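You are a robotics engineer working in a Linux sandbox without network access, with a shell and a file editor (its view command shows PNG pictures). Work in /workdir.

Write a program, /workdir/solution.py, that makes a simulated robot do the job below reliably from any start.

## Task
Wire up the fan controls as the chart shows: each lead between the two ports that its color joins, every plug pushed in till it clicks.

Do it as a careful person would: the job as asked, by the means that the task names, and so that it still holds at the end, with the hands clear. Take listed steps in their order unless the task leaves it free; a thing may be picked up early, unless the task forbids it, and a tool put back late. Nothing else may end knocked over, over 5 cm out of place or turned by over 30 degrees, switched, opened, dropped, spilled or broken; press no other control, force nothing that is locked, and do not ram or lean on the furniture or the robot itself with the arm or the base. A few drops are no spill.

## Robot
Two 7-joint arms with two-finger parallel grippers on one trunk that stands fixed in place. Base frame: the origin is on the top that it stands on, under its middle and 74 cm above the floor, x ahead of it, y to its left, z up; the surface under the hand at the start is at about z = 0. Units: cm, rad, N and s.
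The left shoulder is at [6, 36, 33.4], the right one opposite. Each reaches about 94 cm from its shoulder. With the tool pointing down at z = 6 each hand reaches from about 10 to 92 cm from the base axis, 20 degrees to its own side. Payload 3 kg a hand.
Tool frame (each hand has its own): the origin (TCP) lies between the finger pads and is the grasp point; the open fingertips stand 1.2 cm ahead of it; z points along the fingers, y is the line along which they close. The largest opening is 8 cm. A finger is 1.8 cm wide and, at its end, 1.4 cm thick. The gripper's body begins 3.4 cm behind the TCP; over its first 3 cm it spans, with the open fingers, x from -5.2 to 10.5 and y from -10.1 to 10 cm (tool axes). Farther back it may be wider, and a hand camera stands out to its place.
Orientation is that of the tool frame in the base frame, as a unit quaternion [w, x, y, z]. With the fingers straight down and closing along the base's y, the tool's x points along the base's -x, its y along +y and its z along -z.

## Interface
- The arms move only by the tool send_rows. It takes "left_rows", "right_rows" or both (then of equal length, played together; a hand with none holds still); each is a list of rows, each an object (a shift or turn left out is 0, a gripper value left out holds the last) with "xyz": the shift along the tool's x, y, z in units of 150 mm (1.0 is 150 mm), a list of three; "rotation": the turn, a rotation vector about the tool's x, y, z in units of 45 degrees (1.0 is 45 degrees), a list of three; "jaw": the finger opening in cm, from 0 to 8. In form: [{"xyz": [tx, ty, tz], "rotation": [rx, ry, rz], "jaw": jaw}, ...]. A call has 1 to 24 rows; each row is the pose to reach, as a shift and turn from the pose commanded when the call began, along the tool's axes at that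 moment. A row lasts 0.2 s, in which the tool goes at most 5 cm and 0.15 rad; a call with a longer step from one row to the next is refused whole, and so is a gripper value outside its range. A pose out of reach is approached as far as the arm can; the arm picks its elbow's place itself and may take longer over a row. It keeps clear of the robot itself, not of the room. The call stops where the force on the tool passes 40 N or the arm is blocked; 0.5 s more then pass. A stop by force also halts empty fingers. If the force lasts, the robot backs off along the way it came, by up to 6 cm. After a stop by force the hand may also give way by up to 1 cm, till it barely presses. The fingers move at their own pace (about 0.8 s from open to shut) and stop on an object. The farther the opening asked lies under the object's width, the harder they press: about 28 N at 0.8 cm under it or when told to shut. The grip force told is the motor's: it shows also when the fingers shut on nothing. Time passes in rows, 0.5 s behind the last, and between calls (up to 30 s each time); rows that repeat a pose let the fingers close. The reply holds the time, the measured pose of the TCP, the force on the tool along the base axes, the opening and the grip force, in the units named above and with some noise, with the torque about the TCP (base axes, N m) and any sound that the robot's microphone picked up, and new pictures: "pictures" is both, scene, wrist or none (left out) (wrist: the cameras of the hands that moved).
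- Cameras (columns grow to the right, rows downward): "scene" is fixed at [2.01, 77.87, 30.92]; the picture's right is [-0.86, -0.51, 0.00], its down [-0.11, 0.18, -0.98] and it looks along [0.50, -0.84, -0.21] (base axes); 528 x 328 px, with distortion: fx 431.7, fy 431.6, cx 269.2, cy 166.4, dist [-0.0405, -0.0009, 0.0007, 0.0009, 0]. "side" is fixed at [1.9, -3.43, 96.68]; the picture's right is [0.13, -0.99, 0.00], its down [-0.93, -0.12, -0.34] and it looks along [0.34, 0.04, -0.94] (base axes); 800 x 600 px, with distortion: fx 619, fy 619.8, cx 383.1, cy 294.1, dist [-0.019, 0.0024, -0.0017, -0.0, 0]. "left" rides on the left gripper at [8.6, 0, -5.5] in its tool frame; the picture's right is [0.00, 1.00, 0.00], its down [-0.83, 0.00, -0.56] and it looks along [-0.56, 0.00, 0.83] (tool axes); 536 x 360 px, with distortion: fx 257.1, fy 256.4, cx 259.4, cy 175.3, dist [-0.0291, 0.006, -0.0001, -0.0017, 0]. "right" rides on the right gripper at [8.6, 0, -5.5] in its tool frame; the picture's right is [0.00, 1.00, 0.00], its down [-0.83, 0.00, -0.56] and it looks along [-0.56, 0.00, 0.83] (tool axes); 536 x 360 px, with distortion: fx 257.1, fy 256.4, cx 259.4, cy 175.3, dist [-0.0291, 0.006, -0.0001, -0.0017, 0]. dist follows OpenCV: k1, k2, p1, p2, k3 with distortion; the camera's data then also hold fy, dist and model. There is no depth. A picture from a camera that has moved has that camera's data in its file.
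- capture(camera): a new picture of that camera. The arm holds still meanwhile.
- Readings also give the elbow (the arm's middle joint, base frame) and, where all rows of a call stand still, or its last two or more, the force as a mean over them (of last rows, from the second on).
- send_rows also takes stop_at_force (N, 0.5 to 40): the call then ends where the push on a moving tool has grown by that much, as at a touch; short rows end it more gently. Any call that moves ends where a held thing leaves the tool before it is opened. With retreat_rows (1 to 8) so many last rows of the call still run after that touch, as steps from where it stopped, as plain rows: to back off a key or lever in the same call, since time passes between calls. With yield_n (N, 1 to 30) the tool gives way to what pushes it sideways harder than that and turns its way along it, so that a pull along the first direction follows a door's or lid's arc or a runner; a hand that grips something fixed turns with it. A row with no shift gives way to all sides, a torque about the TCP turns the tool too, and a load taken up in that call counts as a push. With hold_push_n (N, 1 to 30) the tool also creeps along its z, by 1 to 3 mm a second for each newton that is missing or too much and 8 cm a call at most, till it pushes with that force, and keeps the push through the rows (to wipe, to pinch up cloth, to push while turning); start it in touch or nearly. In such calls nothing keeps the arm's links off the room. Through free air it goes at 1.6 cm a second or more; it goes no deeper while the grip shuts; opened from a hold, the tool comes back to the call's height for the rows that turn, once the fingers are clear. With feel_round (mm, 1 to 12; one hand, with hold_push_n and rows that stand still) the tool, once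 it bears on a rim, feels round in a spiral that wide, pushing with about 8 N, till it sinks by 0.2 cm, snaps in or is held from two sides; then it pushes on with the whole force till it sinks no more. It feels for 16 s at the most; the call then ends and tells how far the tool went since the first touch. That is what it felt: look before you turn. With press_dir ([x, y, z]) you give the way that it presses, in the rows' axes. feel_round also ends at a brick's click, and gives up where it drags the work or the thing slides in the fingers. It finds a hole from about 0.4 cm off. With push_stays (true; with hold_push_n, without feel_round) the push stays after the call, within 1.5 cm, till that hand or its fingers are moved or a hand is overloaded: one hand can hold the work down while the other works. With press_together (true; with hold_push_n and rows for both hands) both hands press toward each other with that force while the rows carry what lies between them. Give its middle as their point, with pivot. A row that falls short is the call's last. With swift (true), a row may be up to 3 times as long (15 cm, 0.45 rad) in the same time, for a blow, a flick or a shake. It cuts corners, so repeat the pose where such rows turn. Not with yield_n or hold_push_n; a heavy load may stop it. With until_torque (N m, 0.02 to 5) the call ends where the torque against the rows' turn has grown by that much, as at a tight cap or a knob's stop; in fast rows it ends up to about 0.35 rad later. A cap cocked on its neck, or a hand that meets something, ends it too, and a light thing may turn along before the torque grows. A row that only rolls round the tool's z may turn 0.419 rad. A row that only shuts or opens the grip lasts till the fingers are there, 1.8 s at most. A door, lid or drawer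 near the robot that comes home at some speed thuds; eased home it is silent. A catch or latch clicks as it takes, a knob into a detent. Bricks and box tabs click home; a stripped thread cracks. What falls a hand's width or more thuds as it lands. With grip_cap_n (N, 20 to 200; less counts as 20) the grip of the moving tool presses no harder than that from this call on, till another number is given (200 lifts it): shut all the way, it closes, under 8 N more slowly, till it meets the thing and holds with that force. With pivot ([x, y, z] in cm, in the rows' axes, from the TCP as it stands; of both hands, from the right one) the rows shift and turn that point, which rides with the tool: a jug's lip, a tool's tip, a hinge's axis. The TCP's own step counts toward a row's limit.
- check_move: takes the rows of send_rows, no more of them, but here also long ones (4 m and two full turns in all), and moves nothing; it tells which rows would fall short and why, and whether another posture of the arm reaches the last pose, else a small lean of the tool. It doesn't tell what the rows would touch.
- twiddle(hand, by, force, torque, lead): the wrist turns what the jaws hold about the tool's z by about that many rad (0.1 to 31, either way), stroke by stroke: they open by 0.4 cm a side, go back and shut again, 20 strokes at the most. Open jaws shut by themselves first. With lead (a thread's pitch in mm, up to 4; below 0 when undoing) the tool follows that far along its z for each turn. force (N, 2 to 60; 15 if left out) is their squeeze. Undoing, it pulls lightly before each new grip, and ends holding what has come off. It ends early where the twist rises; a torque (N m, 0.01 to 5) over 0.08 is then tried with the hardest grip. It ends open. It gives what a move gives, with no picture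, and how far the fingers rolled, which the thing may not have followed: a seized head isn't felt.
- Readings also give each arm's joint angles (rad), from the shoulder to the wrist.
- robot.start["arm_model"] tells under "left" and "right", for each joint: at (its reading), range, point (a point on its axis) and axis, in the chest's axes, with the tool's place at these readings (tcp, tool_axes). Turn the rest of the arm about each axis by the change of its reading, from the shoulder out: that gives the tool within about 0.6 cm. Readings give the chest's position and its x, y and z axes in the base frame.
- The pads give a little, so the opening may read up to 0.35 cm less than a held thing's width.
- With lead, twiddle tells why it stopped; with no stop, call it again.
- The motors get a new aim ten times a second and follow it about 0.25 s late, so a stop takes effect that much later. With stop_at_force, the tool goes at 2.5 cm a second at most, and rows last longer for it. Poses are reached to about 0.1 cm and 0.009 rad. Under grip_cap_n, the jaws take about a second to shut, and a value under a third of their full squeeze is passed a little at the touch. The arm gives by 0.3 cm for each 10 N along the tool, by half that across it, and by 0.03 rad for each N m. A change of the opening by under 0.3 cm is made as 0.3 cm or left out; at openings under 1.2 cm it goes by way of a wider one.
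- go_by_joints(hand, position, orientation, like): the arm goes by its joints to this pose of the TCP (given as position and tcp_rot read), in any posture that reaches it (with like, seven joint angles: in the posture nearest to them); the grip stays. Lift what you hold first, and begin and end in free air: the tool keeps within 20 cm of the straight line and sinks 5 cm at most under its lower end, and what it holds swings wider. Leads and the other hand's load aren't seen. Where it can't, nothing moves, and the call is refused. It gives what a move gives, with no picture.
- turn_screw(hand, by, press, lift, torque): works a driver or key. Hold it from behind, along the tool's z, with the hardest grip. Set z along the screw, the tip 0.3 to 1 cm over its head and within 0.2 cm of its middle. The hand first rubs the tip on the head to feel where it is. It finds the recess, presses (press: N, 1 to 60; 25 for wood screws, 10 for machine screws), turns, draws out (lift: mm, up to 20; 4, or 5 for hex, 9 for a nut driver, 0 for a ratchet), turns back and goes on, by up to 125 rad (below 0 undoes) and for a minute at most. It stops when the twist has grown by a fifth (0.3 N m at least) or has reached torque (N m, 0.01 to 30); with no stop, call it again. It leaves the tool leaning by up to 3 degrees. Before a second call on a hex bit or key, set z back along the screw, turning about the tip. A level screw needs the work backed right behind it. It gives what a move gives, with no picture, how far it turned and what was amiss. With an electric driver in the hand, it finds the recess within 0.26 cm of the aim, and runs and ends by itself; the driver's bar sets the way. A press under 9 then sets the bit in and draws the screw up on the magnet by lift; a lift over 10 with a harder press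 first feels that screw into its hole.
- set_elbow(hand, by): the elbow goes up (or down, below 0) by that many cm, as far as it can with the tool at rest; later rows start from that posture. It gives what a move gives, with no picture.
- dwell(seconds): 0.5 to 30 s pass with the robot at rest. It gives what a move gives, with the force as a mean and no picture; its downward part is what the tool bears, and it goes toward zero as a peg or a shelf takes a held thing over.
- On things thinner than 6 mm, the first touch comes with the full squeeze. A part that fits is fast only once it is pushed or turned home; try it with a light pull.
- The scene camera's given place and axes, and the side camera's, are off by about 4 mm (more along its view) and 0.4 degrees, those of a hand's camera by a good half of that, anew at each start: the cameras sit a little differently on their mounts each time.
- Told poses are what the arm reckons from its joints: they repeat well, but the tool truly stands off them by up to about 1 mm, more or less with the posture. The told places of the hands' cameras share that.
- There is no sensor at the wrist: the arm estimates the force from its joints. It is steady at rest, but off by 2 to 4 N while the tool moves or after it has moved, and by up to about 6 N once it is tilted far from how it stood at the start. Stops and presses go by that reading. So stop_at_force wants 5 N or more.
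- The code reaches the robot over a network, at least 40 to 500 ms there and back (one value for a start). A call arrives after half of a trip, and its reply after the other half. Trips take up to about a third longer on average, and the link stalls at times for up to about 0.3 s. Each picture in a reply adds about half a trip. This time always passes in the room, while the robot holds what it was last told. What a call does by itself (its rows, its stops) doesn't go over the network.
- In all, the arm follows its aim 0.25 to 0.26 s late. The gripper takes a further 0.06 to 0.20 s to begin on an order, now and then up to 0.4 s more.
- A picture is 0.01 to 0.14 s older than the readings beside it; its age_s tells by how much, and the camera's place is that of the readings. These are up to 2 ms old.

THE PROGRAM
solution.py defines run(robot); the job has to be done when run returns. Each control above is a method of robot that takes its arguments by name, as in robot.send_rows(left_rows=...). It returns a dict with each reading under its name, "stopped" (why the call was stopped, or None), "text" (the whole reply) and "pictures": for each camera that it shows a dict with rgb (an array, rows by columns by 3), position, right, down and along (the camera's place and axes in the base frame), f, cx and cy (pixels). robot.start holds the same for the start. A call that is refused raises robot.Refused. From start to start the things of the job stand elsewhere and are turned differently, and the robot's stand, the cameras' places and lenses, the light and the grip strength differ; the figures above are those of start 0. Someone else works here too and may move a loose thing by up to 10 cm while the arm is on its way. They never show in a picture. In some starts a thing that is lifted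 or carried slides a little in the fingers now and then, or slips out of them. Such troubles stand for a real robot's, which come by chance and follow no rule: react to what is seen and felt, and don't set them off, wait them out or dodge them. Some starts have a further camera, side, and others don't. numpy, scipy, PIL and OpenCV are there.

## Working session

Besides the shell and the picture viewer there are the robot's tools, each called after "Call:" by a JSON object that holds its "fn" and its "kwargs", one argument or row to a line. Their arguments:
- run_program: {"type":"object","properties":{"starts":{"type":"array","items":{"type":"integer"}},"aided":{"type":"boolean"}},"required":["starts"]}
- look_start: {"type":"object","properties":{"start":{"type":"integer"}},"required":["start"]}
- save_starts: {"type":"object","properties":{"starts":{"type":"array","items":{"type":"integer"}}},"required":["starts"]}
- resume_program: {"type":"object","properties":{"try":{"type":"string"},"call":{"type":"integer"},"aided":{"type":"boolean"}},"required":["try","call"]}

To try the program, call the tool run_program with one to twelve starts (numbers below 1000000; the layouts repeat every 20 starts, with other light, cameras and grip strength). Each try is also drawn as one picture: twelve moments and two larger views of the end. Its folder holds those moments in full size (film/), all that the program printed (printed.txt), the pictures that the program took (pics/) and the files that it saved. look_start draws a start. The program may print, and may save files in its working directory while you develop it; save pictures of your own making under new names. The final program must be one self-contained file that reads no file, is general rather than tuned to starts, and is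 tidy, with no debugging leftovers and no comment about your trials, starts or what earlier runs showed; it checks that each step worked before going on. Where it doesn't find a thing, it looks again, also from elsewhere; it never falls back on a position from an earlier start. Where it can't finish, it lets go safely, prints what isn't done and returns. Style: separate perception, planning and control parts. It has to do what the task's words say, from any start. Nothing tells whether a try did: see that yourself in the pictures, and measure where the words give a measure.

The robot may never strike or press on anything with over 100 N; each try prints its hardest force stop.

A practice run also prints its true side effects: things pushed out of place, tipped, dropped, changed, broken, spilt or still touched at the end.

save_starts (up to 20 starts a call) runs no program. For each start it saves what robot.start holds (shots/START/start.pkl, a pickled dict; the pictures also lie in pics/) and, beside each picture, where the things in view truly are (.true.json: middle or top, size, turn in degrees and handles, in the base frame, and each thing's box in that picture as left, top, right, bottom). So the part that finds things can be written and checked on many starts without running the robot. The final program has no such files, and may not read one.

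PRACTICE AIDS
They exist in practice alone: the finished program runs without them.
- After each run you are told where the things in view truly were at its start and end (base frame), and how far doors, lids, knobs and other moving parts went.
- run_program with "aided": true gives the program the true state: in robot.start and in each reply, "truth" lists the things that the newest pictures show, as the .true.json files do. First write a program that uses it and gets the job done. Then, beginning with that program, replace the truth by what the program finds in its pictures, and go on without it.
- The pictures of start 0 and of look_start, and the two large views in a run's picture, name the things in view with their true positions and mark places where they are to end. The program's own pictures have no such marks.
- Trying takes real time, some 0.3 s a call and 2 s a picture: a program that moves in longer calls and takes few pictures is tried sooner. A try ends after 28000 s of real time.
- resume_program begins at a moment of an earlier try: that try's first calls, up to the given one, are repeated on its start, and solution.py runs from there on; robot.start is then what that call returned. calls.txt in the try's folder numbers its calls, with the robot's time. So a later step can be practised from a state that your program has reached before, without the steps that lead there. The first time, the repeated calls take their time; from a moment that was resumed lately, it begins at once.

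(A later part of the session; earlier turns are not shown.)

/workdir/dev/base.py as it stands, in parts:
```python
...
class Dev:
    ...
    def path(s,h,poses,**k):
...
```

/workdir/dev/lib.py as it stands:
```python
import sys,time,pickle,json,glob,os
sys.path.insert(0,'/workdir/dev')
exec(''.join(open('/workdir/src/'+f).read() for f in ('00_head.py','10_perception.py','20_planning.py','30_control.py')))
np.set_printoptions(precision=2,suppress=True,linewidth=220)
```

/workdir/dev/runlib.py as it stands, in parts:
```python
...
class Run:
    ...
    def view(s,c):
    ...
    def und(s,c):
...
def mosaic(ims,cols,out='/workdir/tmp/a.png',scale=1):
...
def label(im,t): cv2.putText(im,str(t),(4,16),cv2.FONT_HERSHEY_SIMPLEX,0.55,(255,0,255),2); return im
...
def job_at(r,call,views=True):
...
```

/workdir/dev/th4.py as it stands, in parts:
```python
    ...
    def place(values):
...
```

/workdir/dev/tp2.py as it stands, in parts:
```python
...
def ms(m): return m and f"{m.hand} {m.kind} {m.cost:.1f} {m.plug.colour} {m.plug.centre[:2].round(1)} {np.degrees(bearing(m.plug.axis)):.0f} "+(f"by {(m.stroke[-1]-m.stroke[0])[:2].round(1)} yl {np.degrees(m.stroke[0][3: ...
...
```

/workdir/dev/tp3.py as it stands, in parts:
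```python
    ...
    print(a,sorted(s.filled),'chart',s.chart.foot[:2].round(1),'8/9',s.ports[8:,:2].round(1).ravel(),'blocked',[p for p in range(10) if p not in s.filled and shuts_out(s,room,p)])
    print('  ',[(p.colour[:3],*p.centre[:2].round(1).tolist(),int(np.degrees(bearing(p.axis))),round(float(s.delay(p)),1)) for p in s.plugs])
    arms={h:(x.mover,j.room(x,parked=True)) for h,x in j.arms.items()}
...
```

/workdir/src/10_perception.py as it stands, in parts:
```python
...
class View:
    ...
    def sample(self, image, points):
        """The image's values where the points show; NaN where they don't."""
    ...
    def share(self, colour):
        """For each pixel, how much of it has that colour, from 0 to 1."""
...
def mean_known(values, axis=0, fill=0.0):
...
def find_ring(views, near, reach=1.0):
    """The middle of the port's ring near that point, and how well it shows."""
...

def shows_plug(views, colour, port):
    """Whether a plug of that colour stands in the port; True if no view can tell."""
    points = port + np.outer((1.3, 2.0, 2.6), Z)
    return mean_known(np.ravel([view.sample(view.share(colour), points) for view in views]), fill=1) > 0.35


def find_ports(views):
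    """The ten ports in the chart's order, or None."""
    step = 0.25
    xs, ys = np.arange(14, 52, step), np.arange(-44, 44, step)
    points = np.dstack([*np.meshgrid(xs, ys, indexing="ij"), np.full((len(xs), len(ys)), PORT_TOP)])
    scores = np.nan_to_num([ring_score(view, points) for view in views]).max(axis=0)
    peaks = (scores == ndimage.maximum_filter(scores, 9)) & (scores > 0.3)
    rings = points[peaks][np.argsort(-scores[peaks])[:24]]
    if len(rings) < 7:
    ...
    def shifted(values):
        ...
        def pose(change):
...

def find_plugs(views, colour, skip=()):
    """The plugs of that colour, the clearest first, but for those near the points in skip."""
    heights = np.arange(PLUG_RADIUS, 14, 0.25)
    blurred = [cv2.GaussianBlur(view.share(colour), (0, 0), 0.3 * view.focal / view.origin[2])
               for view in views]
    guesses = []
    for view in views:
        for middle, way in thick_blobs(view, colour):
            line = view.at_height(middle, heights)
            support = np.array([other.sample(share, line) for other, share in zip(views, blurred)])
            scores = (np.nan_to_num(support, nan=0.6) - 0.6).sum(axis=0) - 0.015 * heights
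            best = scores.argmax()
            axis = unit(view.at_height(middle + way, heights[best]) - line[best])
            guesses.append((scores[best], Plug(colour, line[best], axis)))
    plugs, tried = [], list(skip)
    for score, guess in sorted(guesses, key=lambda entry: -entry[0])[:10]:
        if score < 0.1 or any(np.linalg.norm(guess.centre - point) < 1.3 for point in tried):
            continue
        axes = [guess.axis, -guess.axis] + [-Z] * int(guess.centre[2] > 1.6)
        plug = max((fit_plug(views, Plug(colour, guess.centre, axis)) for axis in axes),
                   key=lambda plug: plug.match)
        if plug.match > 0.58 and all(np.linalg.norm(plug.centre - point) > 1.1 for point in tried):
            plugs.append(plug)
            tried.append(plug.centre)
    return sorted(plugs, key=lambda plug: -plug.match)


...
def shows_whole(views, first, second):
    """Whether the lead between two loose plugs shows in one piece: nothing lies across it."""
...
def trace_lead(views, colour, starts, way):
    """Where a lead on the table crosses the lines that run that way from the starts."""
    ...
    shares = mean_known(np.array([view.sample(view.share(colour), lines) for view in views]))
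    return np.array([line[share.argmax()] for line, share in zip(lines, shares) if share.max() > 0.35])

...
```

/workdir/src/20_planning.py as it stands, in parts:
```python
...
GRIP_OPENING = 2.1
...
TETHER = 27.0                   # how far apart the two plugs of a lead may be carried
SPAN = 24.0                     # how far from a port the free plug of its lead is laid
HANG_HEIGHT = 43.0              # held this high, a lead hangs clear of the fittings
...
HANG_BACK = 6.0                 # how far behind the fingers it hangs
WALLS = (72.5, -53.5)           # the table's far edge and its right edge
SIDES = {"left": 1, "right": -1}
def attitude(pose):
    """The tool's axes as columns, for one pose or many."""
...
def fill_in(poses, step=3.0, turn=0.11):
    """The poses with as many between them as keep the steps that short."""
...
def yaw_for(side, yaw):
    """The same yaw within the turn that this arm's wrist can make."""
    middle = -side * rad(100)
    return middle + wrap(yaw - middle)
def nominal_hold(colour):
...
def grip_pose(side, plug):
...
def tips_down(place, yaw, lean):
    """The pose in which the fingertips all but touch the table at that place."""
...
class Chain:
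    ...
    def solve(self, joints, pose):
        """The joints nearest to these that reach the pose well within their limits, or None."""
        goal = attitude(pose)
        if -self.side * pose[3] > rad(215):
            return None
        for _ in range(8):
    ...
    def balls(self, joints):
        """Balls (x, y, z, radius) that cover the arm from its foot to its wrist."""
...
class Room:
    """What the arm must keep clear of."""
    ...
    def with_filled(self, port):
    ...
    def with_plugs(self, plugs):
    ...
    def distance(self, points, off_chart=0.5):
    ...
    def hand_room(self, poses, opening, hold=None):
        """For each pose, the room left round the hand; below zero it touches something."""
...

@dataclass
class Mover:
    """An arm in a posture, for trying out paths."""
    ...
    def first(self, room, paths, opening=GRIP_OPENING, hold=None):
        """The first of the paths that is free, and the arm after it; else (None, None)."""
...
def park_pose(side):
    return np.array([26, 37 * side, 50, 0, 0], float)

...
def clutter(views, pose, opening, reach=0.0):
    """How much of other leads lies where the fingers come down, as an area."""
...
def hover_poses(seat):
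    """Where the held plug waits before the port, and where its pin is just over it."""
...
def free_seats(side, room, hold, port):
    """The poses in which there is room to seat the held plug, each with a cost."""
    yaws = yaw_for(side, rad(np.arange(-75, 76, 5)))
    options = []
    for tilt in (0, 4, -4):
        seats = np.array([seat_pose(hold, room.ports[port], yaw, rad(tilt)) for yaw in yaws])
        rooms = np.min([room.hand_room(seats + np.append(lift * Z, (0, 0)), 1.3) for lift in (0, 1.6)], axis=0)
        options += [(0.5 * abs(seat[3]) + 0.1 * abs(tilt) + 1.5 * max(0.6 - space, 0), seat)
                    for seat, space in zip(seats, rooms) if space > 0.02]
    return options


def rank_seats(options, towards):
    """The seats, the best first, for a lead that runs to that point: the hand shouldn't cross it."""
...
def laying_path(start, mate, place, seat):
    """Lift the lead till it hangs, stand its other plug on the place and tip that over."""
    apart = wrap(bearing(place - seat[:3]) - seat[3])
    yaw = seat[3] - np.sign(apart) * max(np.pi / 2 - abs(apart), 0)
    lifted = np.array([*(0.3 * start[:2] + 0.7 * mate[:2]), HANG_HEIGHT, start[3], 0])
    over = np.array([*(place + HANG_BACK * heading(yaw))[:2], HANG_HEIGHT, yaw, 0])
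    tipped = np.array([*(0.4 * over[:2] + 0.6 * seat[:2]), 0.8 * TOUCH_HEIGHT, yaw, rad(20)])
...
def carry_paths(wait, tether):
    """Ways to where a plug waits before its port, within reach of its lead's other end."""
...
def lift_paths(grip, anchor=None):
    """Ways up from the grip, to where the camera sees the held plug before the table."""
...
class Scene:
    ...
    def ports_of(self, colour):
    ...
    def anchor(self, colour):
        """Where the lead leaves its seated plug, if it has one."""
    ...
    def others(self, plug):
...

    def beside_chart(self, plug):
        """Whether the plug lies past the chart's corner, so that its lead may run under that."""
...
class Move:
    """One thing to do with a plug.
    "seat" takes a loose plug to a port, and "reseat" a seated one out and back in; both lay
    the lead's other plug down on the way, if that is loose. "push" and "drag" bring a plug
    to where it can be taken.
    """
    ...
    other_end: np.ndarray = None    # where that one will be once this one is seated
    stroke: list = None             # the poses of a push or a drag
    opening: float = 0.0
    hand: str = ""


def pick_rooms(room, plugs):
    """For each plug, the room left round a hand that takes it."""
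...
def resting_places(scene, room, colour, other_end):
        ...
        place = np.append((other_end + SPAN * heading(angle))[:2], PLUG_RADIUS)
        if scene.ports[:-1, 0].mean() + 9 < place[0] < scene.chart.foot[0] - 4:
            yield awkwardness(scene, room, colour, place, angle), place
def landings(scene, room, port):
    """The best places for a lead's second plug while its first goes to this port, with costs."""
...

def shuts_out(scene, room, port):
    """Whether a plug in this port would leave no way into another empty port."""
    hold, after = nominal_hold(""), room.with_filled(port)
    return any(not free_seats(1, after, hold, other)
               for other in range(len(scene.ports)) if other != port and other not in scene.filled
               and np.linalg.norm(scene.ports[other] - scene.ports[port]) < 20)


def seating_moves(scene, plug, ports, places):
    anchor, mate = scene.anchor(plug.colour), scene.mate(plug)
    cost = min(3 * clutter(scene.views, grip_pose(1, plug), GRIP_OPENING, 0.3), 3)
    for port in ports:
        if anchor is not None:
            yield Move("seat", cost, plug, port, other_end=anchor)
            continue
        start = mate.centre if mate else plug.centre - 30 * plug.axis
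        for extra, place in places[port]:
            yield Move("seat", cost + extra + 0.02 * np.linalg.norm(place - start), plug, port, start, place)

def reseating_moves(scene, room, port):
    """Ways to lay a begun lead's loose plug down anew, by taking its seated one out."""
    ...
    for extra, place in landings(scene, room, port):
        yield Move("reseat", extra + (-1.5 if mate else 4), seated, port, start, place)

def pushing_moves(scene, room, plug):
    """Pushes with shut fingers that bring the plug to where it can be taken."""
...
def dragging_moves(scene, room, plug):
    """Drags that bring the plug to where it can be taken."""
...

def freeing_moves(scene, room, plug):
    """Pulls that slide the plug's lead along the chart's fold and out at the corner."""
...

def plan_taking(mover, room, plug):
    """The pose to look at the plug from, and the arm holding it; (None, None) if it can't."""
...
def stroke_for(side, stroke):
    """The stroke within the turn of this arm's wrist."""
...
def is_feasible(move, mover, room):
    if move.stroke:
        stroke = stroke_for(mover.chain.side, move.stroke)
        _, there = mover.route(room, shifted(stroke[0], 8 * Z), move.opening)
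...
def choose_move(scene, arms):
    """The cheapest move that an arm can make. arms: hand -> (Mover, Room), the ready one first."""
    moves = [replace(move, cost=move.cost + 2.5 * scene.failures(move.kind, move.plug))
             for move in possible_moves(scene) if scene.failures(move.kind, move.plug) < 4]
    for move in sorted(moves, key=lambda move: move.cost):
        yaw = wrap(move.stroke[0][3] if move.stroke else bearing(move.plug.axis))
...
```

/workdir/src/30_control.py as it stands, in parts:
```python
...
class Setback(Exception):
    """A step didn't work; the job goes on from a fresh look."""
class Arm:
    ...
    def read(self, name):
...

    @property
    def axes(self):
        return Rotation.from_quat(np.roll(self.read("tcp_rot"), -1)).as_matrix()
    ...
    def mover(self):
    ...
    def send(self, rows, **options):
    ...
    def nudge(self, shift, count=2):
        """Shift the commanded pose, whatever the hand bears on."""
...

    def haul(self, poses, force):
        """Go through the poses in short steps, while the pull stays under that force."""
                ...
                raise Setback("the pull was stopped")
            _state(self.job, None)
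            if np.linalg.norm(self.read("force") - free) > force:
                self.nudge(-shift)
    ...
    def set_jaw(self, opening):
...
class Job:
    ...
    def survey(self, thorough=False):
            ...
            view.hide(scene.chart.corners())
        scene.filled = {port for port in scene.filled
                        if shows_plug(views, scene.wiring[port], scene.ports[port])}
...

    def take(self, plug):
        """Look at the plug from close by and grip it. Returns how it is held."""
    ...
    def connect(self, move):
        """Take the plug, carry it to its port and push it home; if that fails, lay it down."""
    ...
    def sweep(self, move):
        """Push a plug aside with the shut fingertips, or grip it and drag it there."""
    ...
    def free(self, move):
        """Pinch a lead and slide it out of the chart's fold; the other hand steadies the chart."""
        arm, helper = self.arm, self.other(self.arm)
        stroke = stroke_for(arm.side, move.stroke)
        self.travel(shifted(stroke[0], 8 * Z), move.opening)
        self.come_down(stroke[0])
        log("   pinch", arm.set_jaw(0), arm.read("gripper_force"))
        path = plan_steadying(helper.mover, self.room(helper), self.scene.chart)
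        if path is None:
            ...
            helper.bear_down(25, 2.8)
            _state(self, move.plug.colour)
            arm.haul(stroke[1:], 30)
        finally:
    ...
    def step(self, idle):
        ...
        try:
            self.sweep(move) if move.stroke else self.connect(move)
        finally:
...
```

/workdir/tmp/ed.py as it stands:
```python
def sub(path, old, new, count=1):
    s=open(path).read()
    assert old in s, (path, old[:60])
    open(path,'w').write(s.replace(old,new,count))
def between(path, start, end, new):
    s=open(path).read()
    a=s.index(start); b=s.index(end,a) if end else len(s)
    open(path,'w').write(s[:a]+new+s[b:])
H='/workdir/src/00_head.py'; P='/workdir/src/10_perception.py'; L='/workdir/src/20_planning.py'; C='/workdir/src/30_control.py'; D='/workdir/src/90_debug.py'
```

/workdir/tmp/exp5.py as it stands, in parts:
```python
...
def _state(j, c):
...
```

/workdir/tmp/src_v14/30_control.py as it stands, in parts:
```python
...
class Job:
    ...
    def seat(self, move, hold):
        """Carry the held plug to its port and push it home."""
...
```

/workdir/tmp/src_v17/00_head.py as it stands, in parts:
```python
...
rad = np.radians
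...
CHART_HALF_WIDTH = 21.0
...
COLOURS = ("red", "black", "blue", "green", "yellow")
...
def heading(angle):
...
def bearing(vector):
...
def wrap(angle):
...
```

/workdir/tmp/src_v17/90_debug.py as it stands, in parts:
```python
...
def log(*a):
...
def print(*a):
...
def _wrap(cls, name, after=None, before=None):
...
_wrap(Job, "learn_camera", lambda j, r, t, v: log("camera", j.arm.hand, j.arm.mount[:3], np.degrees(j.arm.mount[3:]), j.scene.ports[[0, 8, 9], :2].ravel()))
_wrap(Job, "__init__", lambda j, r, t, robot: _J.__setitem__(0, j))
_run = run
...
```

```bash
cd /workdir/tmp; cat > e3.py <<'E'
from ed import *
sub(L,"middle = -side * rad(100)","middle = -side * rad(38)")
sub(L,'''        if -self.side * pose[3] > rad(215):
''','''        if not rad(-135) < -self.side * pose[3] < rad(212):
''')
sub(L,"SPAN = 24.0 ","SPAN = 24.5 ")
sub(L,'''    apart = wrap(bearing(place - seat[:3]) - seat[3])
    yaw = seat[3] - np.sign(apart) * max(np.pi / 2 - abs(apart), 0)
''','''    outward = bearing(place - seat[:3])
    apart = wrap(outward - seat[3])
    yaw = seat[3] - np.sign(apart) * max(np.pi / 2 - abs(apart), 0)
    stand = place + 2.8 * heading(outward)
''')
sub(L,"over = np.array([*(place + HANG_BACK","over = np.array([*(stand + HANG_BACK")
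sub(L,"< place[0] < scene.chart.foot[0] - 4:","< place[0] < scene.chart.foot[0] - 6:")
between(L,"    def beside_chart(self, plug):","@dataclass\nclass Move:",'''    def caught(self, colour):
        """Where this lead runs into the chart's fold, the way out along that; else None."""
        ahead, left, _ = self.chart.axes
        plugs = [plug.centre - self.chart.foot for plug in self.plugs if plug.colour == colour]
        hidden = len(plugs) + len(self.filled.intersection(self.ports_of(colour))) < 2
        for outward in (left, -left):
            if hidden or any(plug @ ahead > 1 and plug @ outward > CHART_HALF_WIDTH for plug in plugs):
                lead = self.lead_by_chart(colour, outward, np.arange(1, 14, 0.25))
                if np.any((lead - self.chart.foot) @ ahead > -0.75):
                    return outward
        return None

    def lead_by_chart(self, colour, outward, distances):
        """Points of a lead before the chart, at those distances from its corner."""
        starts = self.chart.foot * (1, 1, 0) + np.outer(CHART_HALF_WIDTH - distances, outward)
        return trace_lead(self.views, colour, starts, -self.chart.axes[0])

    def delay(self, colour):
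        """A cost that puts the leads in order: the one begun, those on top, those near the row."""
        plugs = [plug for plug in self.plugs if plug.colour == colour]
        fuss = sum(kind != "seat" and tried == colour for kind, tried, _ in self.tried)
        if self.anchor(colour) is not None:
            return -8.0 + fuss
        if len(plugs) < 2:
            return 10.0 + fuss
        ahead = (plugs[0].centre[0] + plugs[1].centre[0]) / 2 - self.ports[:-1, 0].mean()
        return 0.15 * ahead + 6 * (not shows_whole(self.views, *plugs)) + 0.7 * fuss


''')
between(L,"def shuts_out(","def seating_moves",'''def shuts_out(scene, room, port):
    """Whether a plug in this port would leave no way into another empty port."""
    hold, after = nominal_hold(""), room.with_filled(port)
    return any(not free_seats(1, after, hold, other) and free_seats(1, room, hold, other)
               for other in range(len(scene.ports)) if other not in after.filled
               and np.linalg.norm(scene.ports[other] - scene.ports[port]) < 20)


def ready_ports(scene, room, colour):
    """The ports for this lead's next plug, such that the lead can then be finished."""
    empty = [port for port in scene.ports_of(colour) if port not in scene.filled]
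    return [port for port in empty if not shuts_out(scene, room, port)
            and not any(shuts_out(scene, room.with_filled(port), other) for other in empty if other != port)]


''')
sub(L,"extra + (-1.5 if mate else 4)","extra + (5.5 if mate else 12)")
between(L,"def freeing_moves(","def plan_taking",'''def freeing_moves(scene, room, plug, outward):
    """Pulls that slide the plug's lead along the chart's fold and out at the corner."""
    chart = scene.chart
    corner = chart.foot + CHART_HALF_WIDTH * outward
    lead = scene.lead_by_chart(plug.colour, outward, np.arange(-8, 25, 0.25))
    for spot, turn, lean in product(lead[::3], (0, 10, -10, 20, -20, 35, -35), (0, -7)):
        grip = tips_down(spot, chart.yaw + rad(turn), rad(lean))
        along, aside, _ = np.abs((lead - spot) @ attitude(grip)).T
        opening = max(2 * aside[along < 1.25].max() + 0.5, 2.5)
        if opening < 7 and room.hand_room([grip, shifted(grip, 5 * Z)], opening).min() > 0:
            inward = (corner - spot) @ outward
            past = corner + (max(inward, 9) + 9) * outward - 3.5 * chart.axes[0]
            end = np.array([past[0], max(past[1], WALLS[1] + 12), grip[2] + 0.3, *grip[3:]])
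            cost = 0.15 * abs(inward - 4) + 0.2 * opening + 0.01 * abs(turn) + 0.05 * abs(lean)
            yield Move("free", 6 + cost + 6 * clutter(scene.views, grip, opening), plug,
                       stroke=[grip, shifted(grip, 0.3 * Z), end], opening=opening)


def lead_moves(scene, room, colour):
    """All that could be done next with this lead."""
    plugs = [plug for plug in scene.plugs if plug.colour == colour]
    ports, outward = ready_ports(scene, room, colour), scene.caught(colour)
    if not ports:
        return
    if plugs and outward is not None:
        yield from sorted(freeing_moves(scene, room, plugs[0], outward), key=lambda move: move.cost)[:12]
        return
    seated = scene.filled.intersection(scene.ports_of(colour))
    places = {} if seated else {port: landings(scene, room, port) for port in ports}
    for plug in plugs:
        around = room.with_plugs(scene.others(plug))
        if pick_rooms(around, [plug])[0] > 0:
            yield from seating_moves(scene, plug, ports, places)
        if plug.centre[2] < 2.2:
            for moves in (pushing_moves, dragging_moves):
                yield from sorted(moves(scene, around, plug), key=lambda move: move.cost)[:8]
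    for port in seated:
        yield from reseating_moves(scene, room, port)


def possible_moves(scene):
    room = Room([], scene.ports, scene.chart, scene.filled)
    for colour in COLOURS:
        delay = scene.delay(colour)
        for move in lead_moves(scene, room, colour):
            failures = scene.failures(move.kind, move.plug)
            if failures < 3:
                yield replace(move, cost=move.cost + delay + 2.5 * failures)


''')
sub(L,'''    moves = [replace(move, cost=move.cost + 2.5 * scene.failures(move.kind, move.plug))
             for move in possible_moves(scene) if scene.failures(move.kind, move.plug) < 4]
    for move in sorted(moves, key=lambda move: move.cost):''','''    for move in sorted(possible_moves(scene), key=lambda move: move.cost):''')
sub(P,'''    return np.array([line[share.argmax()] for line, share in zip(lines, shares) if share.max() > 0.35])''','''    return lines[np.arange(len(lines)), shares.argmax(axis=1)][shares.max(axis=1) > 0.35]''')
between(P,"def shows_plug(","def find_ports",'''def shows_empty(views, port):
    """Whether the port's ring and hole show, which a plug would cover."""
    return sum(find_ring([view], port, 0.4)[1] > 0.5 for view in views) >= 2


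''')
sub(P,'''    plugs, tried = [], list(skip)
    for score, guess in sorted(guesses, key=lambda entry: -entry[0])[:10]:
        if score < 0.1 or any(''','''    guesses = [(score, guess) for score, guess in guesses if score > 0.1 and is_loose(guess)]
    plugs, tried = [], []
    for score, guess in sorted(guesses, key=lambda entry: -entry[0])[:10]:
        if any(''')
sub(P,'''        if plug.match > 0.58 and all(np.linalg.norm(plug.centre - point) > 1.1 for point in tried):
''','''        new = all(np.linalg.norm(plug.centre - point) > 1.1 for point in tried)
        if plug.match > 0.58 and new and is_loose(plug):
''')
sub(P,'''def find_plugs(views, colour, skip=()):
    """The plugs of that colour, the clearest first, but for those near the points in skip."""
''','''def find_plugs(views, colour, filled=()):
    """The plugs of that colour, the clearest first, but for those in the filled ports."""
    def is_loose(plug):
        return all(np.linalg.norm((plug.centre - port)[:2]) > 2.4 for port in filled)

''')
between(C,"        scene.filled = {port for port in scene.filled","    def take(",'''        scene.filled = {port for port in scene.filled if not shows_empty(views, scene.ports[port])}
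        scene.views, scene.plugs = views, []
        for colour in COLOURS:
            wanted = len(set(scene.ports_of(colour)) - scene.filled)
            if wanted:
                scene.plugs += find_plugs(views, colour, scene.ports[list(scene.filled)])[:wanted]

''')
between(C,'''        log("   pinch"''','''        path = plan_steadying''','''        if not 0.08 < arm.set_jaw(0) < 0.9:
            raise Setback("the fingers missed the lead")
''')
sub(C,'''            _state(self, move.plug.colour)
            arm.haul(stroke[1:], 30)''','''            arm.haul(stroke[1:], 33)''')
sub(C,'''            _state(self.job, None)
''','')
sub(C,'''            self.sweep(move) if move.stroke else self.connect(move)''','''            {"free": self.free, "push": self.sweep, "drag": self.sweep}.get(move.kind, self.connect)(move)''')
E
python e3.py; cd ..; sed -i 's/s.delay(p)/s.delay(p.colour)/' dev/tp3.py; time python dev/tp3.py 017_start7:361 017_start7:276 017_start10:336 017_start10:589 017_start2:236 017_start1:240 017_start0:215
```

```text
017_start7:361 [0, 1, 2, 3, 4, 5] chart [54. 11.] 8/9 [ 26.1 -24.4  38.8 -26.4] blocked [7, 9]
   [('gre', 38.9, 11.1, 102, 2.7), ('gre', 48.4, -23.8, -75, 2.7), ('yel', 44.1, 11.7, 91, 8.8), ('yel', 44.6, -24.5, -85, 8.8)]
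      seat 11.0 yellow [44.1 11.7] 91 port 8 end [44.3 -8. ] ['right']
      drag 11.2 yellow [44.1 11.7] 91 by [-3.6  6. ] yl [89.  0.] op 2.4 ['right']
      drag 12.4 yellow [ 44.6 -24.5] -86 by [-1.6  6. ] yl [-141.    0.] op 5.1 ['left']
017_start7:276 [0, 1, 2, 3, 4] chart [54.3 11.3] 8/9 [ 26.1 -24.4  38.8 -26.4] blocked [7, 9]
   [('bla', 27.2, 28.3, 104, -7.0), ('gre', 39.0, 11.3, 104, 2.7), ('gre', 48.3, -23.8, -76, 2.7), ('yel', 44.3, 11.8, 91, 8.8), ('yel', 44.7, -24.5, -86, 8.8)]
      reseat -1.0 black [26.  12.5] -180 port 2 end [44.2 -3.9] ['left']
      seat 11.0 yellow [44.3 11.8] 91 port 8 end [44.3 -8. ] ['right']
      drag 11.2 yellow [44.3 11.8] 91 by [-3.5  6. ] yl [89.  0.] op 2.4 ['left', 'right']
      drag 12.4 yellow [ 44.7 -24.5] -86 by [-1.4  6. ] yl [-141.    0.] op 5.1 ['left']
017_start10:336 [0, 1, 2, 3, 4, 5] chart [54.5 -3.7] 8/9 [ 25.9 -29.4  38.7 -31.4] blocked [7, 9]
   [('gre', 38.0, 17.9, 94, 1.9), ('gre', 39.1, -18.5, -89, 1.9), ('yel', 52.1, 5.0, 93, 4.1), ('yel', 54.4, -30.8, -86, 4.1)]
      drag 6.8 yellow [ 54.4 -30.8] -87 by [-13.4   6. ] yl [-90.   0.] op 2.5 ['right']
      drag 8.2 yellow [52.1  5. ] 93 by [-11.2   0. ] yl [330. -31.] op 5.1 []
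017_start10:589 [0, 1, 2, 3, 4, 5, 6] chart [54.5 -3.7] 8/9 [ 25.9 -29.4  38.7 -31.4] blocked [7, 9]
   [('gre', 42.9, -0.8, 21, -4.0), ('yel', 40.8, -25.6, -100, 3.8), ('yel', 52.7, 8.3, 87, 3.8)]
      push 6.1 yellow [ 40.8 -25.6] -100 by [-4.3  0.8] yl [350. -12.] op 0.0 ['left']
      drag 6.1 yellow [ 40.8 -25.6] -100 by [0.2 3. ] yl [-100.    0.] op 2.3 ['left']
      seat 6.2 yellow [ 40.8 -25.6] -100 port 8 end [ 44.1 -13. ] []
017_start2:236 [0, 1, 3, 4] chart [53.7  4.3] 8/9 [ 26.  -29.5  38.7 -31.5] blocked [7, 9]
   [('bla', 48.4, 11.3, 101, 9.9), ('bla', 55.2, -24.1, -83, 9.9), ('gre', 38.4, -22.6, -90, 1.9), ('gre', 39.3, 13.6, 88, 1.9), ('yel', 45.3, 20.7, 89, 2.9), ('yel', 44.7, -15.5, -90, 2.9)]
      push 4.9 yellow [45.3 20.7] 90 by [-4.3  0. ] yl [360.   0.] op 0.0 ['left', 'right']
      push 4.9 yellow [ 44.7 -15.5] -91 by [-2.8  0. ] yl [359.   0.] op 0.0 ['left', 'right']
      drag 5.2 yellow [ 44.7 -15.5] -91 by [-4.5  0. ] yl [-91.   0.] op 2.3 ['left', 'right']
      drag 5.2 yellow [45.3 20.7] 90 by [-5.1  0. ] yl [89.  0.] op 2.3 ['right']
      seat 5.5 yellow [ 44.7 -15.5] -91 port 8 end [ 44.2 -13.1] []
      free 19.2 black [48.4 11.3] 102 by [ -0.9 -38.5] yl [-11.  -7.] op 6.2 []
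017_start1:240 [0, 1, 3, 4] chart [52.8  4.6] 8/9 [ 26.2 -24.5  38.9 -26.5] blocked [7, 9]
   [('bla', 49.0, 8.1, 99, 9.9), ('bla', 55.2, -27.3, -83, 9.9), ('gre', 32.3, 26.7, 99, 1.3), ('gre', 36.9, -9.2, -81, 1.3), ('yel', 42.3, 24.3, 95, 2.8), ('yel', 46.9, -11.6, -86, 2.8)]
      push 4.7 yellow [42.3 24.3] 95 by [-2.8 -0.3] yl [-175.    0.] op 0.0 ['left', 'right']
      seat 4.9 yellow [42.3 24.3] 95 port 8 end [42.6 -6.3] ['right']
      push 5.1 yellow [ 46.9 -11.6] -86 by [-4.3 -0.3] yl [4. 0.] op 0.0 ['left', 'right']
      drag 5.2 yellow [42.3 24.3] 95 by [-0.5  6. ] yl [92.  0.] op 2.5 ['right']
      drag 6.2 yellow [ 46.9 -11.6] -86 by [-5.1 -3. ] yl [122.  30.] op 3.9 ['right']
      free 20.2 black [49.   8.1] 100 by [  1.3 -45.5] yl [-18.  -7.] op 6.5 []
017_start0:215 [0, 1, 3, 4] chart [54.  11.1] 8/9 [ 26.2 -24.4  38.9 -26.4] blocked [7, 9]
   [('bla', 48.9, 18.0, 102, 10.1), ('bla', 57.7, -16.6, -90, 10.1), ('gre', 37.4, 17.2, 92, 1.8), ('gre', 38.9, -19.0, -88, 1.8), ('yel', 45.1, 18.4, 87, 2.8), ('yel', 44.0, -17.8, -88, 2.8)]
      seat 4.9 yellow [45.1 18.4] 88 port 8 end [44.4 -8. ] ['right']
      push 4.9 yellow [ 44.  -17.8] -88 by [2.8 0.1] yl [2. 0.] op 0.0 ['left', 'right']
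      drag 5.2 yellow [45.1 18.4] 88 by [-4.6  6. ] yl [89.  0.] op 2.4 ['right']
      seat 5.2 yellow [ 44.  -17.8] -88 port 8 end [44.4 -8. ] ['left']
      drag 5.2 yellow [ 44.  -17.8] -88 by [-3.6  6. ] yl [-91.   0.] op 2.5 ['left']
      push 5.9 yellow [45.1 18.4] 88 by [-2.8  0.1] yl [358. -12.] op 0.0 ['left', 'right']
      free 18.9 black [48.9 18. ] 103 by [ -1.7 -35. ] yl [-11.  -7.] op 5.2 ['left', 'right']
real	0m33.129s
user	0m33.028s
sys	0m0.380s
```

```bash
cd /workdir; cat > tmp/t3.py <<'E'
import sys; sys.path.insert(0,'/workdir/dev')
from runlib import *
# ring scores for ports known seated (truth) / empty
F=[];E=[]
for name in ('017_start3','017_start4','017_start7','017_start10','017_start11','017_start14','017_start19','017_start2'):
    r=Run(name)
    for c in sorted(r.states)[1:16:2]:
        st=r.states[c]; V=[r.view(k) for k in st['views'][:3]]
        T=[t for k in st['views'] for t in r.pics[k]['truth'] if 'plug' in t['name']]
        for p,port in enumerate(st['ports']):
            seated=any(np.linalg.norm(np.array(t['centre'])-port-1.3*Z)<0.8 for t in T)
            sc=sorted([find_ring([v],port,0.4)[1] for v in V])[::-1]
            (F if seated or p in st['filled'] else E).append((*sc[:2],p,c,int(name[9:])))
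F=np.array(F);E=np.array(E)
print(len(F),len(E))
for k in (0,1):
    print('filled',np.percentile(F[:,k],(50,90,99,100)),'empty',np.percentile(E[:,k],(0,1,5,20,50)))
print(F[np.argsort(-F[:,0])[:5]]); print(E[np.argsort(E[:,0])[:12]])
E
python tmp/t3.py
```

```text
304 326
filled [0.28 0.76 0.87 0.89] empty [0.   0.71 1.21 1.29 1.3 ]
filled [0.24 0.52 0.81 0.83] empty [0.   0.   0.   1.2  1.26]
[[  0.89   0.73   5.   499.     7.  ]
 [  0.89   0.81   5.   409.    11.  ]
 [  0.88   0.75   5.   312.     4.  ]
 [  0.87   0.7    5.   298.    10.  ]
 [  0.86   0.51   2.   561.     4.  ]]
[[  0.     0.     9.   605.    10.  ]
 [  0.     0.     8.   605.    10.  ]
 [  0.     0.     7.   605.    10.  ]
 [  0.71   0.59   0.    58.    14.  ]
 [  0.71   0.56   0.   170.     4.  ]
 [  0.72   0.69   0.    86.    11.  ]
 [  0.72   0.66   0.    85.     2.  ]
 [  0.73   0.55   0.    85.     3.  ]
 [  0.75   0.63   0.   149.     2.  ]
 [  0.75   0.58   0.   172.    11.  ]
 [  0.76   0.64   0.    85.    10.  ]
 [  0.77   0.6    0.   172.    10.  ]]
```

```bash
cd /workdir; cat > tmp/t3.py <<'E'
import sys; sys.path.insert(0,'/workdir/dev')
from runlib import *
R=[]
for name in ('017_start3','017_start4','017_start7','017_start10','017_start11','017_start14','017_start19','017_start2'):
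    r=Run(name)
    for c in sorted(r.states)[1:16:2]:
        st=r.states[c]; V=[r.view(k) for k in st['views'][:3]]
        T=[t for k in st['views'] for t in r.pics[k]['truth'] if 'plug' in t['name']]
        for p,port in enumerate(st['ports']):
            seated=any(np.linalg.norm(np.array(t['centre'])-port-1.3*Z)<0.8 for t in T)
            sc=max(find_ring([v],port,0.4)[1] for v in V)
            pts=port+np.outer((1.3,2.0,2.6),Z)
            col=[mean_known(v.sample(v.share(st['wiring'][p]),pts),fill=np.nan) for v in V]
            R.append((seated or p in st['filled'],p,sc,np.nanmax(col+[0]),np.nanmean(col)))
R=np.array(R,float); pickle.dump(R,open('tmp/R.pkl','wb'))
for p in range(10):
    f=R[(R[:,0]==1)&(R[:,1]==p)]; e=R[(R[:,0]==0)&(R[:,1]==p)]
    print(p,len(f),len(e),'ring f max %.2f e min %.2f'%(f[:,2].max() if len(f) else -1,e[:,2].min() if len(e) else -1),'colmax f min %.2f e max %.2f'%(f[:,3].min() if len(f) else -1,e[:,3].max() if len(e) else -1),'colmean f min %.2f e max %.2f'%(np.nanmin(f[:,4]) if len(f) else -1,np.nanmax(e[:,4]) if len(e) else -1))
E
python tmp/t3.py 2>/dev/null
```

```text
0 50 13 ring f max 0.41 e min 0.71 colmax f min 0.00 e max 0.00 colmean f min 1.00 e max 0.00
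1 54 9 ring f max 0.38 e min 1.26 colmax f min 0.00 e max 0.00 colmean f min 1.00 e max 0.00
2 31 32 ring f max 0.86 e min 1.22 colmax f min 1.00 e max 0.08 colmean f min 1.00 e max 0.03
3 57 6 ring f max 0.15 e min 1.27 colmax f min 1.00 e max 0.00 colmean f min 1.00 e max 0.00
4 54 9 ring f max 0.27 e min 1.21 colmax f min 1.00 e max 0.00 colmean f min 0.78 e max 0.00
5 29 34 ring f max 0.89 e min 1.21 colmax f min 0.98 e max 0.00 colmean f min 0.61 e max 0.00
6 24 39 ring f max 0.41 e min 1.25 colmax f min 0.00 e max 0.00 colmean f min 1.00 e max 0.00
7 0 63 ring f max -1.00 e min 0.00 colmax f min -1.00 e max 0.17 colmean f min -1.00 e max 0.15
8 3 60 ring f max 0.28 e min 0.00 colmax f min 1.00 e max 0.18 colmean f min 1.00 e max 0.09
9 2 61 ring f max 0.28 e min 0.00 colmax f min 1.00 e max 0.00 colmean f min 1.00 e max 0.00
```

```bash
cd /workdir/tmp; cat > e4.py <<'E'
from ed import *
between(P,"def shows_empty(","def find_ports",'''def shows_empty(views, colour, port):
    """Whether the port's ring and hole show, and no plug of that colour over them."""
    points = port + np.outer((1.3, 2.0, 2.6), Z)
    return (all(mean_known(view.sample(view.share(colour), points)) < 0.35 for view in views)
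            and any(find_ring([view], port, 0.4)[1] > 0.55 for view in views))


''')
sub(C,"        scene.filled = {port for port in scene.filled if not shows_empty(views, scene.ports[port])}",
"""        scene.filled = {port for port in scene.filled
                        if not shows_empty(views, scene.wiring[port], scene.ports[port])}""")
E
python e4.py; cd ..; cat > tmp/t4.py <<'E'
import sys; sys.path.insert(0,'/workdir/dev')
from tp2 import *
for name,c in (('017_start3',778),('017_start3',815),('017_start4',733),('017_start11',650)):
    r=Run(name); c=min(r.states,key=lambda k:abs(k-c)); st=r.states[c]; V=[r.view(k) for k in st['views']]
    print(name,c,sorted(st['filled']),[p for p in range(10) if shows_empty(V,st['wiring'][p],st['ports'][p])])
def why(mover,room,poses,opening=GRIP_OPENING,hold=None):
    path = fill_in([mover.pose, *poses], step=2.0, turn=0.08)
    rooms = room.hand_room(path, opening, hold)
    if rooms[1:].min() < min(rooms[0] - 0.1, 0): return f'hand {rooms.min():.2f} at {path[rooms.argmin()]}'
    q=mover.joints
    for p in [*path[2:-1:2], path[-1]]:
        n=mover.chain.solve(q,p)
        if n is None: return f'ik at {p} from {q}'
        q=n; b=mover.chain.balls(q)[:8]; d=room.distance(b[:,:3])-b[:,3]
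        if d.min()<0.5: return f'ball {d.argmin()} {b[d.argmin()]} at {p}'
    return 'ok'
if __name__=='__main__':
  for name,c in (('017_start10',589),('017_start2',236)):
    r=Run(name); j=job_at(r,c); s=j.scene
    M=sorted(possible_moves(s),key=lambda m:m.cost)
    m=[m for m in M if m.kind=='seat'][0]; print(ms(m))
    for h,a in j.arms.items():
        room=j.room(a,parked=True); look,holding=plan_taking(a.mover,room,m.plug); print(h,'take',holding and holding.joints)
        if not holding: 
            g=grip_pose(a.side,m.plug); print(why(a.mover,room,[shifted(g,25*Z),g])); continue
        lift,lifted=holding.first(room,lift_paths(holding.pose),1.3); hold=nominal_hold('')
        for _,seat in rank_seats(free_seats(a.side,room,hold,m.port),m.other_end)[:3]:
            wait,hover=hover_poses(seat)
            print('  ',np.degrees(seat[3:]),why(lifted,room,laying_path(lifted.pose,m.mate,m.other_end,seat)+next(carry_paths(wait,m.other_end))+[hover,seat],1.3))
    a=j.arms['right']; room=j.room(a,parked=True)
    for m in [m for m in M if m.kind=='free'][:3]: print(ms(m),why(a.mover,room,[shifted(m.stroke[0],25*Z),*m.stroke],m.opening))
print(j.arms['left'].chain.limits)
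E
python tmp/t4.py
```

```text
017_start3 778 [0, 1, 2, 3, 4, 6, 8] [7, 9]
017_start3 815 [0, 1, 2, 3, 4, 6, 8, 9] [7]
017_start4 733 [0, 1, 2, 3, 4, 6, 7, 8, 9] []
017_start11 650 [0, 1, 2, 3, 4, 6] [7, 8, 9]
 seat 6.2 yellow [ 40.8 -25.6] -100 port 8 end [ 44.1 -13. ]
left take [ 0.46  1.03  0.6   1.67 -0.64  0.42 -0.42]
   [30. 72.] ball 1 [ 31.08 -23.3   50.54   5.  ] at [ 36.1  -23.6   27.2   -0.83   0.35]
   [30. 68.] ball 1 [ 30.98 -23.36  50.54   5.  ] at [ 35.99 -23.66  27.2   -0.83   0.35]
   [30. 76.] ball 1 [ 31.04 -23.15  50.47   5.  ] at [ 36.2  -23.54  27.2   -0.83   0.35]
right take None
ik at [ 41.62 -19.17  26.65  -1.55  -0.18] from [ 0.23 -0.31  0.32  2.56  0.01  0.91  1.95]
 seat 5.5 yellow [ 44.7 -15.5] -91 port 8 end [ 44.2 -13.1]
left take [ 0.3   0.88  0.54  1.95 -0.65  0.25 -0.34]
   [30. 72.] ball 1 [ 31.32 -23.06  50.57   5.  ] at [ 36.13 -23.68  27.2   -0.83   0.35]
   [30. 68.] ball 1 [ 31.21 -23.12  50.57   5.  ] at [ 36.03 -23.74  27.2   -0.83   0.35]
   [30. 76.] ball 1 [ 31.42 -23.01  50.57   5.  ] at [ 36.24 -23.61  27.2   -0.83   0.35]
right take [-1.6  -0.72  2.33  2.4   0.6   0.53  1.82]
   [30. 72.] ik at [44.85 -5.79 20.92 -1.58  0.18] from [-1.62 -0.03  2.23  2.53  0.41  0.5   1.85]
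   [30. 68.] ik at [44.85 -5.79 20.92 -1.58  0.18] from [-1.62 -0.03  2.23  2.53  0.41  0.5   1.85]
   [30. 76.] ik at [44.85 -5.79 20.92 -1.58  0.18] from [-1.62 -0.03  2.23  2.53  0.41  0.5   1.85]
 free 19.2 black [48.4 11.3] 102 by [ -0.9 -38.5] yl [-11.  -7.] op 6.2 ball 7 [ 25.03 -47.58  57.6    6.5 ] at [ 49.72 -38.46   1.68  -0.19  -0.12]
 free 19.2 black [48.4 11.3] 102 by [ -0.2 -42.9] yl [-21.   0.] op 5.0 ball 7 [ 25.86 -46.95  57.22   6.5 ] at [ 49.68 -33.71   1.58  -0.36   0.  ]
 free 19.4 black [48.4 11.3] 102 by [ -0.9 -40.5] yl [-11.  -7.] op 6.7 ball 7 [ 25.24 -47.27  57.58   6.5 ] at [ 49.75 -37.53   1.68  -0.19  -0.12]
[[-2.86  2.86]
 [-1.73  1.73]
 [-2.86  2.86]
 [ 0.1   3.04]
 [-2.86  2.86]
 [-0.58  3.12]
 [-3.65  2.08]]
```

```bash
cd /workdir/tmp; cat > e5.py <<'E'
from ed import *
sub(L,"np.array([26, 37 * side, 50, 0, 0], float)","np.array([21, 39 * side, 52, 0, 0], float)")
sub(L,'''        if pick_rooms(around, [plug])[0] > 0:
            yield from seating_moves(scene, plug, ports, places)
        if plug.centre[2] < 2.2:
            for moves in (pushing_moves, dragging_moves):
                yield from sorted(moves(scene, around, plug), key=lambda move: move.cost)[:8]
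''','''        needless = 0
        if pick_rooms(around, [plug])[0] > 0:
            crowding = min(3 * clutter(scene.views, grip_pose(1, plug), GRIP_OPENING, 0.3), 3)
            needless = 4 * (crowding < 1.5)
            yield from cheapest(seating_moves(scene, plug, ports, places), 6, crowding)
        if plug.centre[2] < 2.2:
            yield from cheapest(pushing_moves(scene, around, plug), 8, needless + 1)
            yield from cheapest(dragging_moves(scene, around, plug), 8, needless + 1)
''')
sub(L,"        yield from sorted(freeing_moves(scene, room, plugs[0], outward), key=lambda move: move.cost)[:12]","        yield from cheapest(freeing_moves(scene, room, plugs[0], outward), 12, 6)")
sub(L,'''def lead_moves(''','''def cheapest(moves, count, surcharge):
    return [replace(move, cost=move.cost + surcharge)
            for move in sorted(moves, key=lambda move: move.cost)[:count]]


def lead_moves(''')
sub(L,'''    cost = min(3 * clutter(scene.views, grip_pose(1, plug), GRIP_OPENING, 0.3), 3)
    for port in ports:
        if anchor is not None:
            yield Move("seat", cost, plug''','''    for port in ports:
        if anchor is not None:
            yield Move("seat", 0.0, plug''')
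sub(L,'''Move("seat", cost + extra + 0.02''','''Move("seat", extra + 0.02''')
sub(L,'''            past = corner + (max(inward, 9) + 9) * outward - 3.5 * chart.axes[0]
            end = np.array([past[0], max(past[1], WALLS[1] + 12), grip[2] + 0.3, *grip[3:]])
''','''            past = corner + 10 * outward - 3.5 * chart.axes[0]
            stroke = [grip, shifted(grip, 0.3 * Z), np.array([*past[:2], grip[2] + 0.3, *grip[3:]])]
''')
sub(L,'''            yield Move("free", 6 + cost + 6 * clutter(scene.views, grip, opening), plug,
                       stroke=[grip, shifted(grip, 0.3 * Z), end], opening=opening)
''','''            yield Move("free", cost + 6 * clutter(scene.views, grip, opening), plug,
                       stroke=stroke, opening=opening, onward=max(inward, 9) * outward)
''')
sub(L,'''    opening: float = 0.0
    hand: str = ""
''','''    opening: float = 0.0
    onward: np.ndarray = None       # how much farther a freeing pull goes, if there is room
    hand: str = ""
''')
sub(L,'''    the lead's other plug down on the way, if that is loose. "push" and "drag" bring a plug
    to where it can be taken.''','''    the lead's other plug down on the way, if that is loose. "push" and "drag" bring a plug
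    to where it can be taken. "free" draws its lead out of the chart's fold.''')
sub(L,"# the poses of a push or a drag","# the poses of a push, a drag or a freeing pull")
between(L,"    for move in sorted(possible_moves(scene)","",'''    options = []
    for move, (rank, hand) in product(possible_moves(scene), enumerate(arms)):
        yaw = SIDES[hand] * yaw_for(SIDES[hand], move.stroke[0][3] if move.stroke else bearing(move.plug.axis))
        strain = 0 if move.kind == "reseat" else np.interp(yaw, rad((-215, -170, 20, 80)), (3, 0, 0, 4))
        options.append(replace(move, hand=hand, cost=move.cost + 0.15 * rank + strain))
    return next((move for move in sorted(options, key=lambda move: move.cost)
                 if is_feasible(move, *arms[move.hand])), None)
''')
sub(L,'''    if move.stroke:
        stroke = stroke_for(mover''','''    if move.kind == "free" and mover.chain.side * move.onward[1] < 0:
        return False
    if move.stroke:
        stroke = stroke_for(mover''')
between(C,"    def haul(self","    @property\n    def holds_plug",'''    def haul(self, poses, room, force):
        """Pull through the poses in short steps, as far as there is room and with that force at most."""
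        free, path = self.read("force"), fill_in([self.pose, *poses], step=1.0)
        for pose, shift in zip(path[1:], np.diff(path[:, :3], axis=0)):
            if not self.mover.after(room, [pose], 0):
                return
            stopped = self.send([{"xyz": list(part * shift @ self.axes / 15)} for part in (0.5, 1)])
            if stopped or np.linalg.norm(self.read("force") - free) > force:
                self.nudge(-shift)
                raise Setback("the lead is stuck")

''')
sub(C,"            arm.haul(stroke[1:], 33)","            arm.haul([*stroke[1:], shifted(stroke[-1], move.onward)], room, 33)")
sub(C,'''        arm, helper = self.arm, self.other(self.arm)
''','''        arm, helper, room = self.arm, self.other(self.arm), self.room()
''')
sub(D,'''_wrap(Job, "__init__"''','''_H = []
_wrap(Arm, "send", lambda a, r, t, *x, **k: _H.append(int(np.linalg.norm(a.read("force")))))
_wrap(Arm, "haul", lambda a, r, t, *x: log("   hauled to", a.pose[:2], *_H), lambda a, *x: _H.clear())
_wrap(Job, "__init__"''')
E
python e5.py; cd ..; sed -i 's/(push|drag)/(push|drag|free)/; s/port \\d|push|drag/port \\d|push|drag|free/' tmp/sum.py; time python dev/tp2.py 017_start7 361 276; python dev/tp2.py 017_start10 336 589; python dev/tp2.py 017_start2 236; python dev/tp2.py 017_start0,017_start1,017_start2,017_start3,017_start4,017_start7,017_start10,017_start11,017_start14,017_start19,016_start8 0; python - <<'E'
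import sys; sys.path.insert(0,'/workdir/dev')
from tp2 import *
for n in ('017_start0','017_start1','017_start2','017_start3','017_start10','017_start11','016_start8','017_start14'):
    r=Run(n); j=job_at(r,sorted(r.states)[0]); print(n,[(c,j.scene.caught(c)) for c in COLOURS if j.scene.caught(c) is not None])
print(j.arms['left'].chain.rest,j.arms['right'].chain.rest, j.arms['right'].chain.balls(j.arms['right'].chain.rest)[6:8])
E
```

```text
017_start7 361 [0, 1, 2, 3, 4, 5] 2.5s right seat 11.2 yellow [44.1 11.7] 91 port 8 end [44.3 -8. ]
017_start7 276 [0, 1, 2, 3, 4] 5.3s left reseat -0.9 black [26.  12.5] -180 port 2 end [44.2 -3.9]
017_start10 336 [0, 1, 2, 3, 4, 5] 2.2s right drag 8.1 yellow [ 54.4 -30.8] -87 by [-13.4   6. ] yl [80.  0.] op 3.1
017_start10 589 [0, 1, 2, 3, 4, 5, 6] 2.6s left seat 6.3 yellow [ 40.8 -25.6] -100 port 8 end [ 44.1 -13. ]
017_start2 236 [0, 1, 3, 4] 6.9s left seat 5.5 yellow [ 44.7 -15.5] -91 port 8 end [40.4 -9.7]
017_start0 38 [] 11.2s left seat 3.3 red [ 42.1 -10.3] -94 port 1 end [42.4 35.8]
017_start1 38 [] 10.7s right seat 4.7 yellow [40.2 23.5] 92 port 8 end [ 46.  -10.1]
017_start2 38 [] 9.9s right seat 2.7 blue [34.5 15.5] 90 port 3 end [47.1 -9.7]
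017_start3 38 [] 11.3s right drag 7.6 yellow [44.  10.3] 103 by [-4.9  0. ] yl [101.   0.] op 2.4
017_start4 38 [] 9.9s right drag 5.6 blue [32.5 19.3] 94 by [9.8 9. ] yl [58.  0.] op 4.3
017_start7 38 [] 11.0s left seat 2.2 blue [ 36.5 -10.8] -86 port 4 end [40.4 19.4]
017_start10 38 [] 10.5s right seat 1.6 blue [33.  13.9] 89 port 3 end [ 44.1 -13.8]
017_start11 38 [] 8.0s right seat 2.1 blue [33.3 21.8] 94 port 3 end [45.8 -6.9]
017_start14 38 [] 12.6s left seat 3.0 red [ 41.3 -15.2] -90 port 1 end [42.4 35.7]
017_start19 35 [] 12.3s left seat 2.5 blue [ 32.8 -23.5] -92 port 4 end [45.8  3.9]
016_start8 36 [] 13.6s right seat 1.8 blue [34.9 21.7] 91 port 3 end [44.2 -8.8]
017_start0 [('black', array([-0.02, -1.  , -0.  ]))]
017_start1 [('black', array([ 0.03, -1.  , -0.  ]))]
017_start2 [('black', array([-0.01, -1.  , -0.  ]))]
017_start3 []
017_start10 []
017_start11 [('yellow', array([ 0.05, -1.  , -0.  ]))]
016_start8 []
017_start14 []
[-0.01 -1.23 -0.06  2.45 -0.06  1.92 -0.06] [-0.01 -1.23 -0.06  2.45 -0.06  1.92 -0.06] [[-20.83 -32.15  52.06   6.5 ]
 [-21.1  -40.13  51.59   6.5 ]]
real	0m8.536s
user	0m8.622s
sys	0m0.120s
```

```bash
cd /workdir; cat > dev/top.py <<'E'
from tp2 import *
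def top(r,s,x0=18,x1=64,y0=-42,y1=42,step=0.14,z=0.3):
    A,B=np.meshgrid(np.arange(x1,x0,-step),np.arange(y1,y0,-step),indexing='ij')
    pts=np.dstack([A,B,0*A+z])
    ims=np.array([v.sample(r.und(v.call).astype(np.float32),pts) for v in s.views])
    d=np.array([np.linalg.norm(pts[...,:2]-v.origin[:2],axis=-1) for v in s.views]); d[np.isnan(ims[...,0])]=1e9
    im=np.take_along_axis(ims,d.argmin(0)[None,...,None],0)[0]
    return np.nan_to_num(im).clip(0,255).astype(np.uint8).copy()
if __name__=='__main__':
    ims=[]
    for a in sys.argv[1:]:
        name,c=(a.split(':')+['0'])[:2]; r=Run(name); S=sorted(r.states); c=int(c); c=S[c] if abs(c)<25 else min(S,key=lambda k:abs(k-c))
        j=job_at(r,c); s=j.scene; s.tried=[]
        ims.append(label(top(r,s),f'{name[4:]}:{c} '+' '.join(f'{k[:3]}{s.delay(k):.0f}' for k in COLOURS if any(p.colour==k for p in s.plugs))))
    mosaic(ims,2)
E
python dev/top.py 017_start1 017_start3 017_start4 017_start14 017_start7 017_start0
```

```text
(no output)
```

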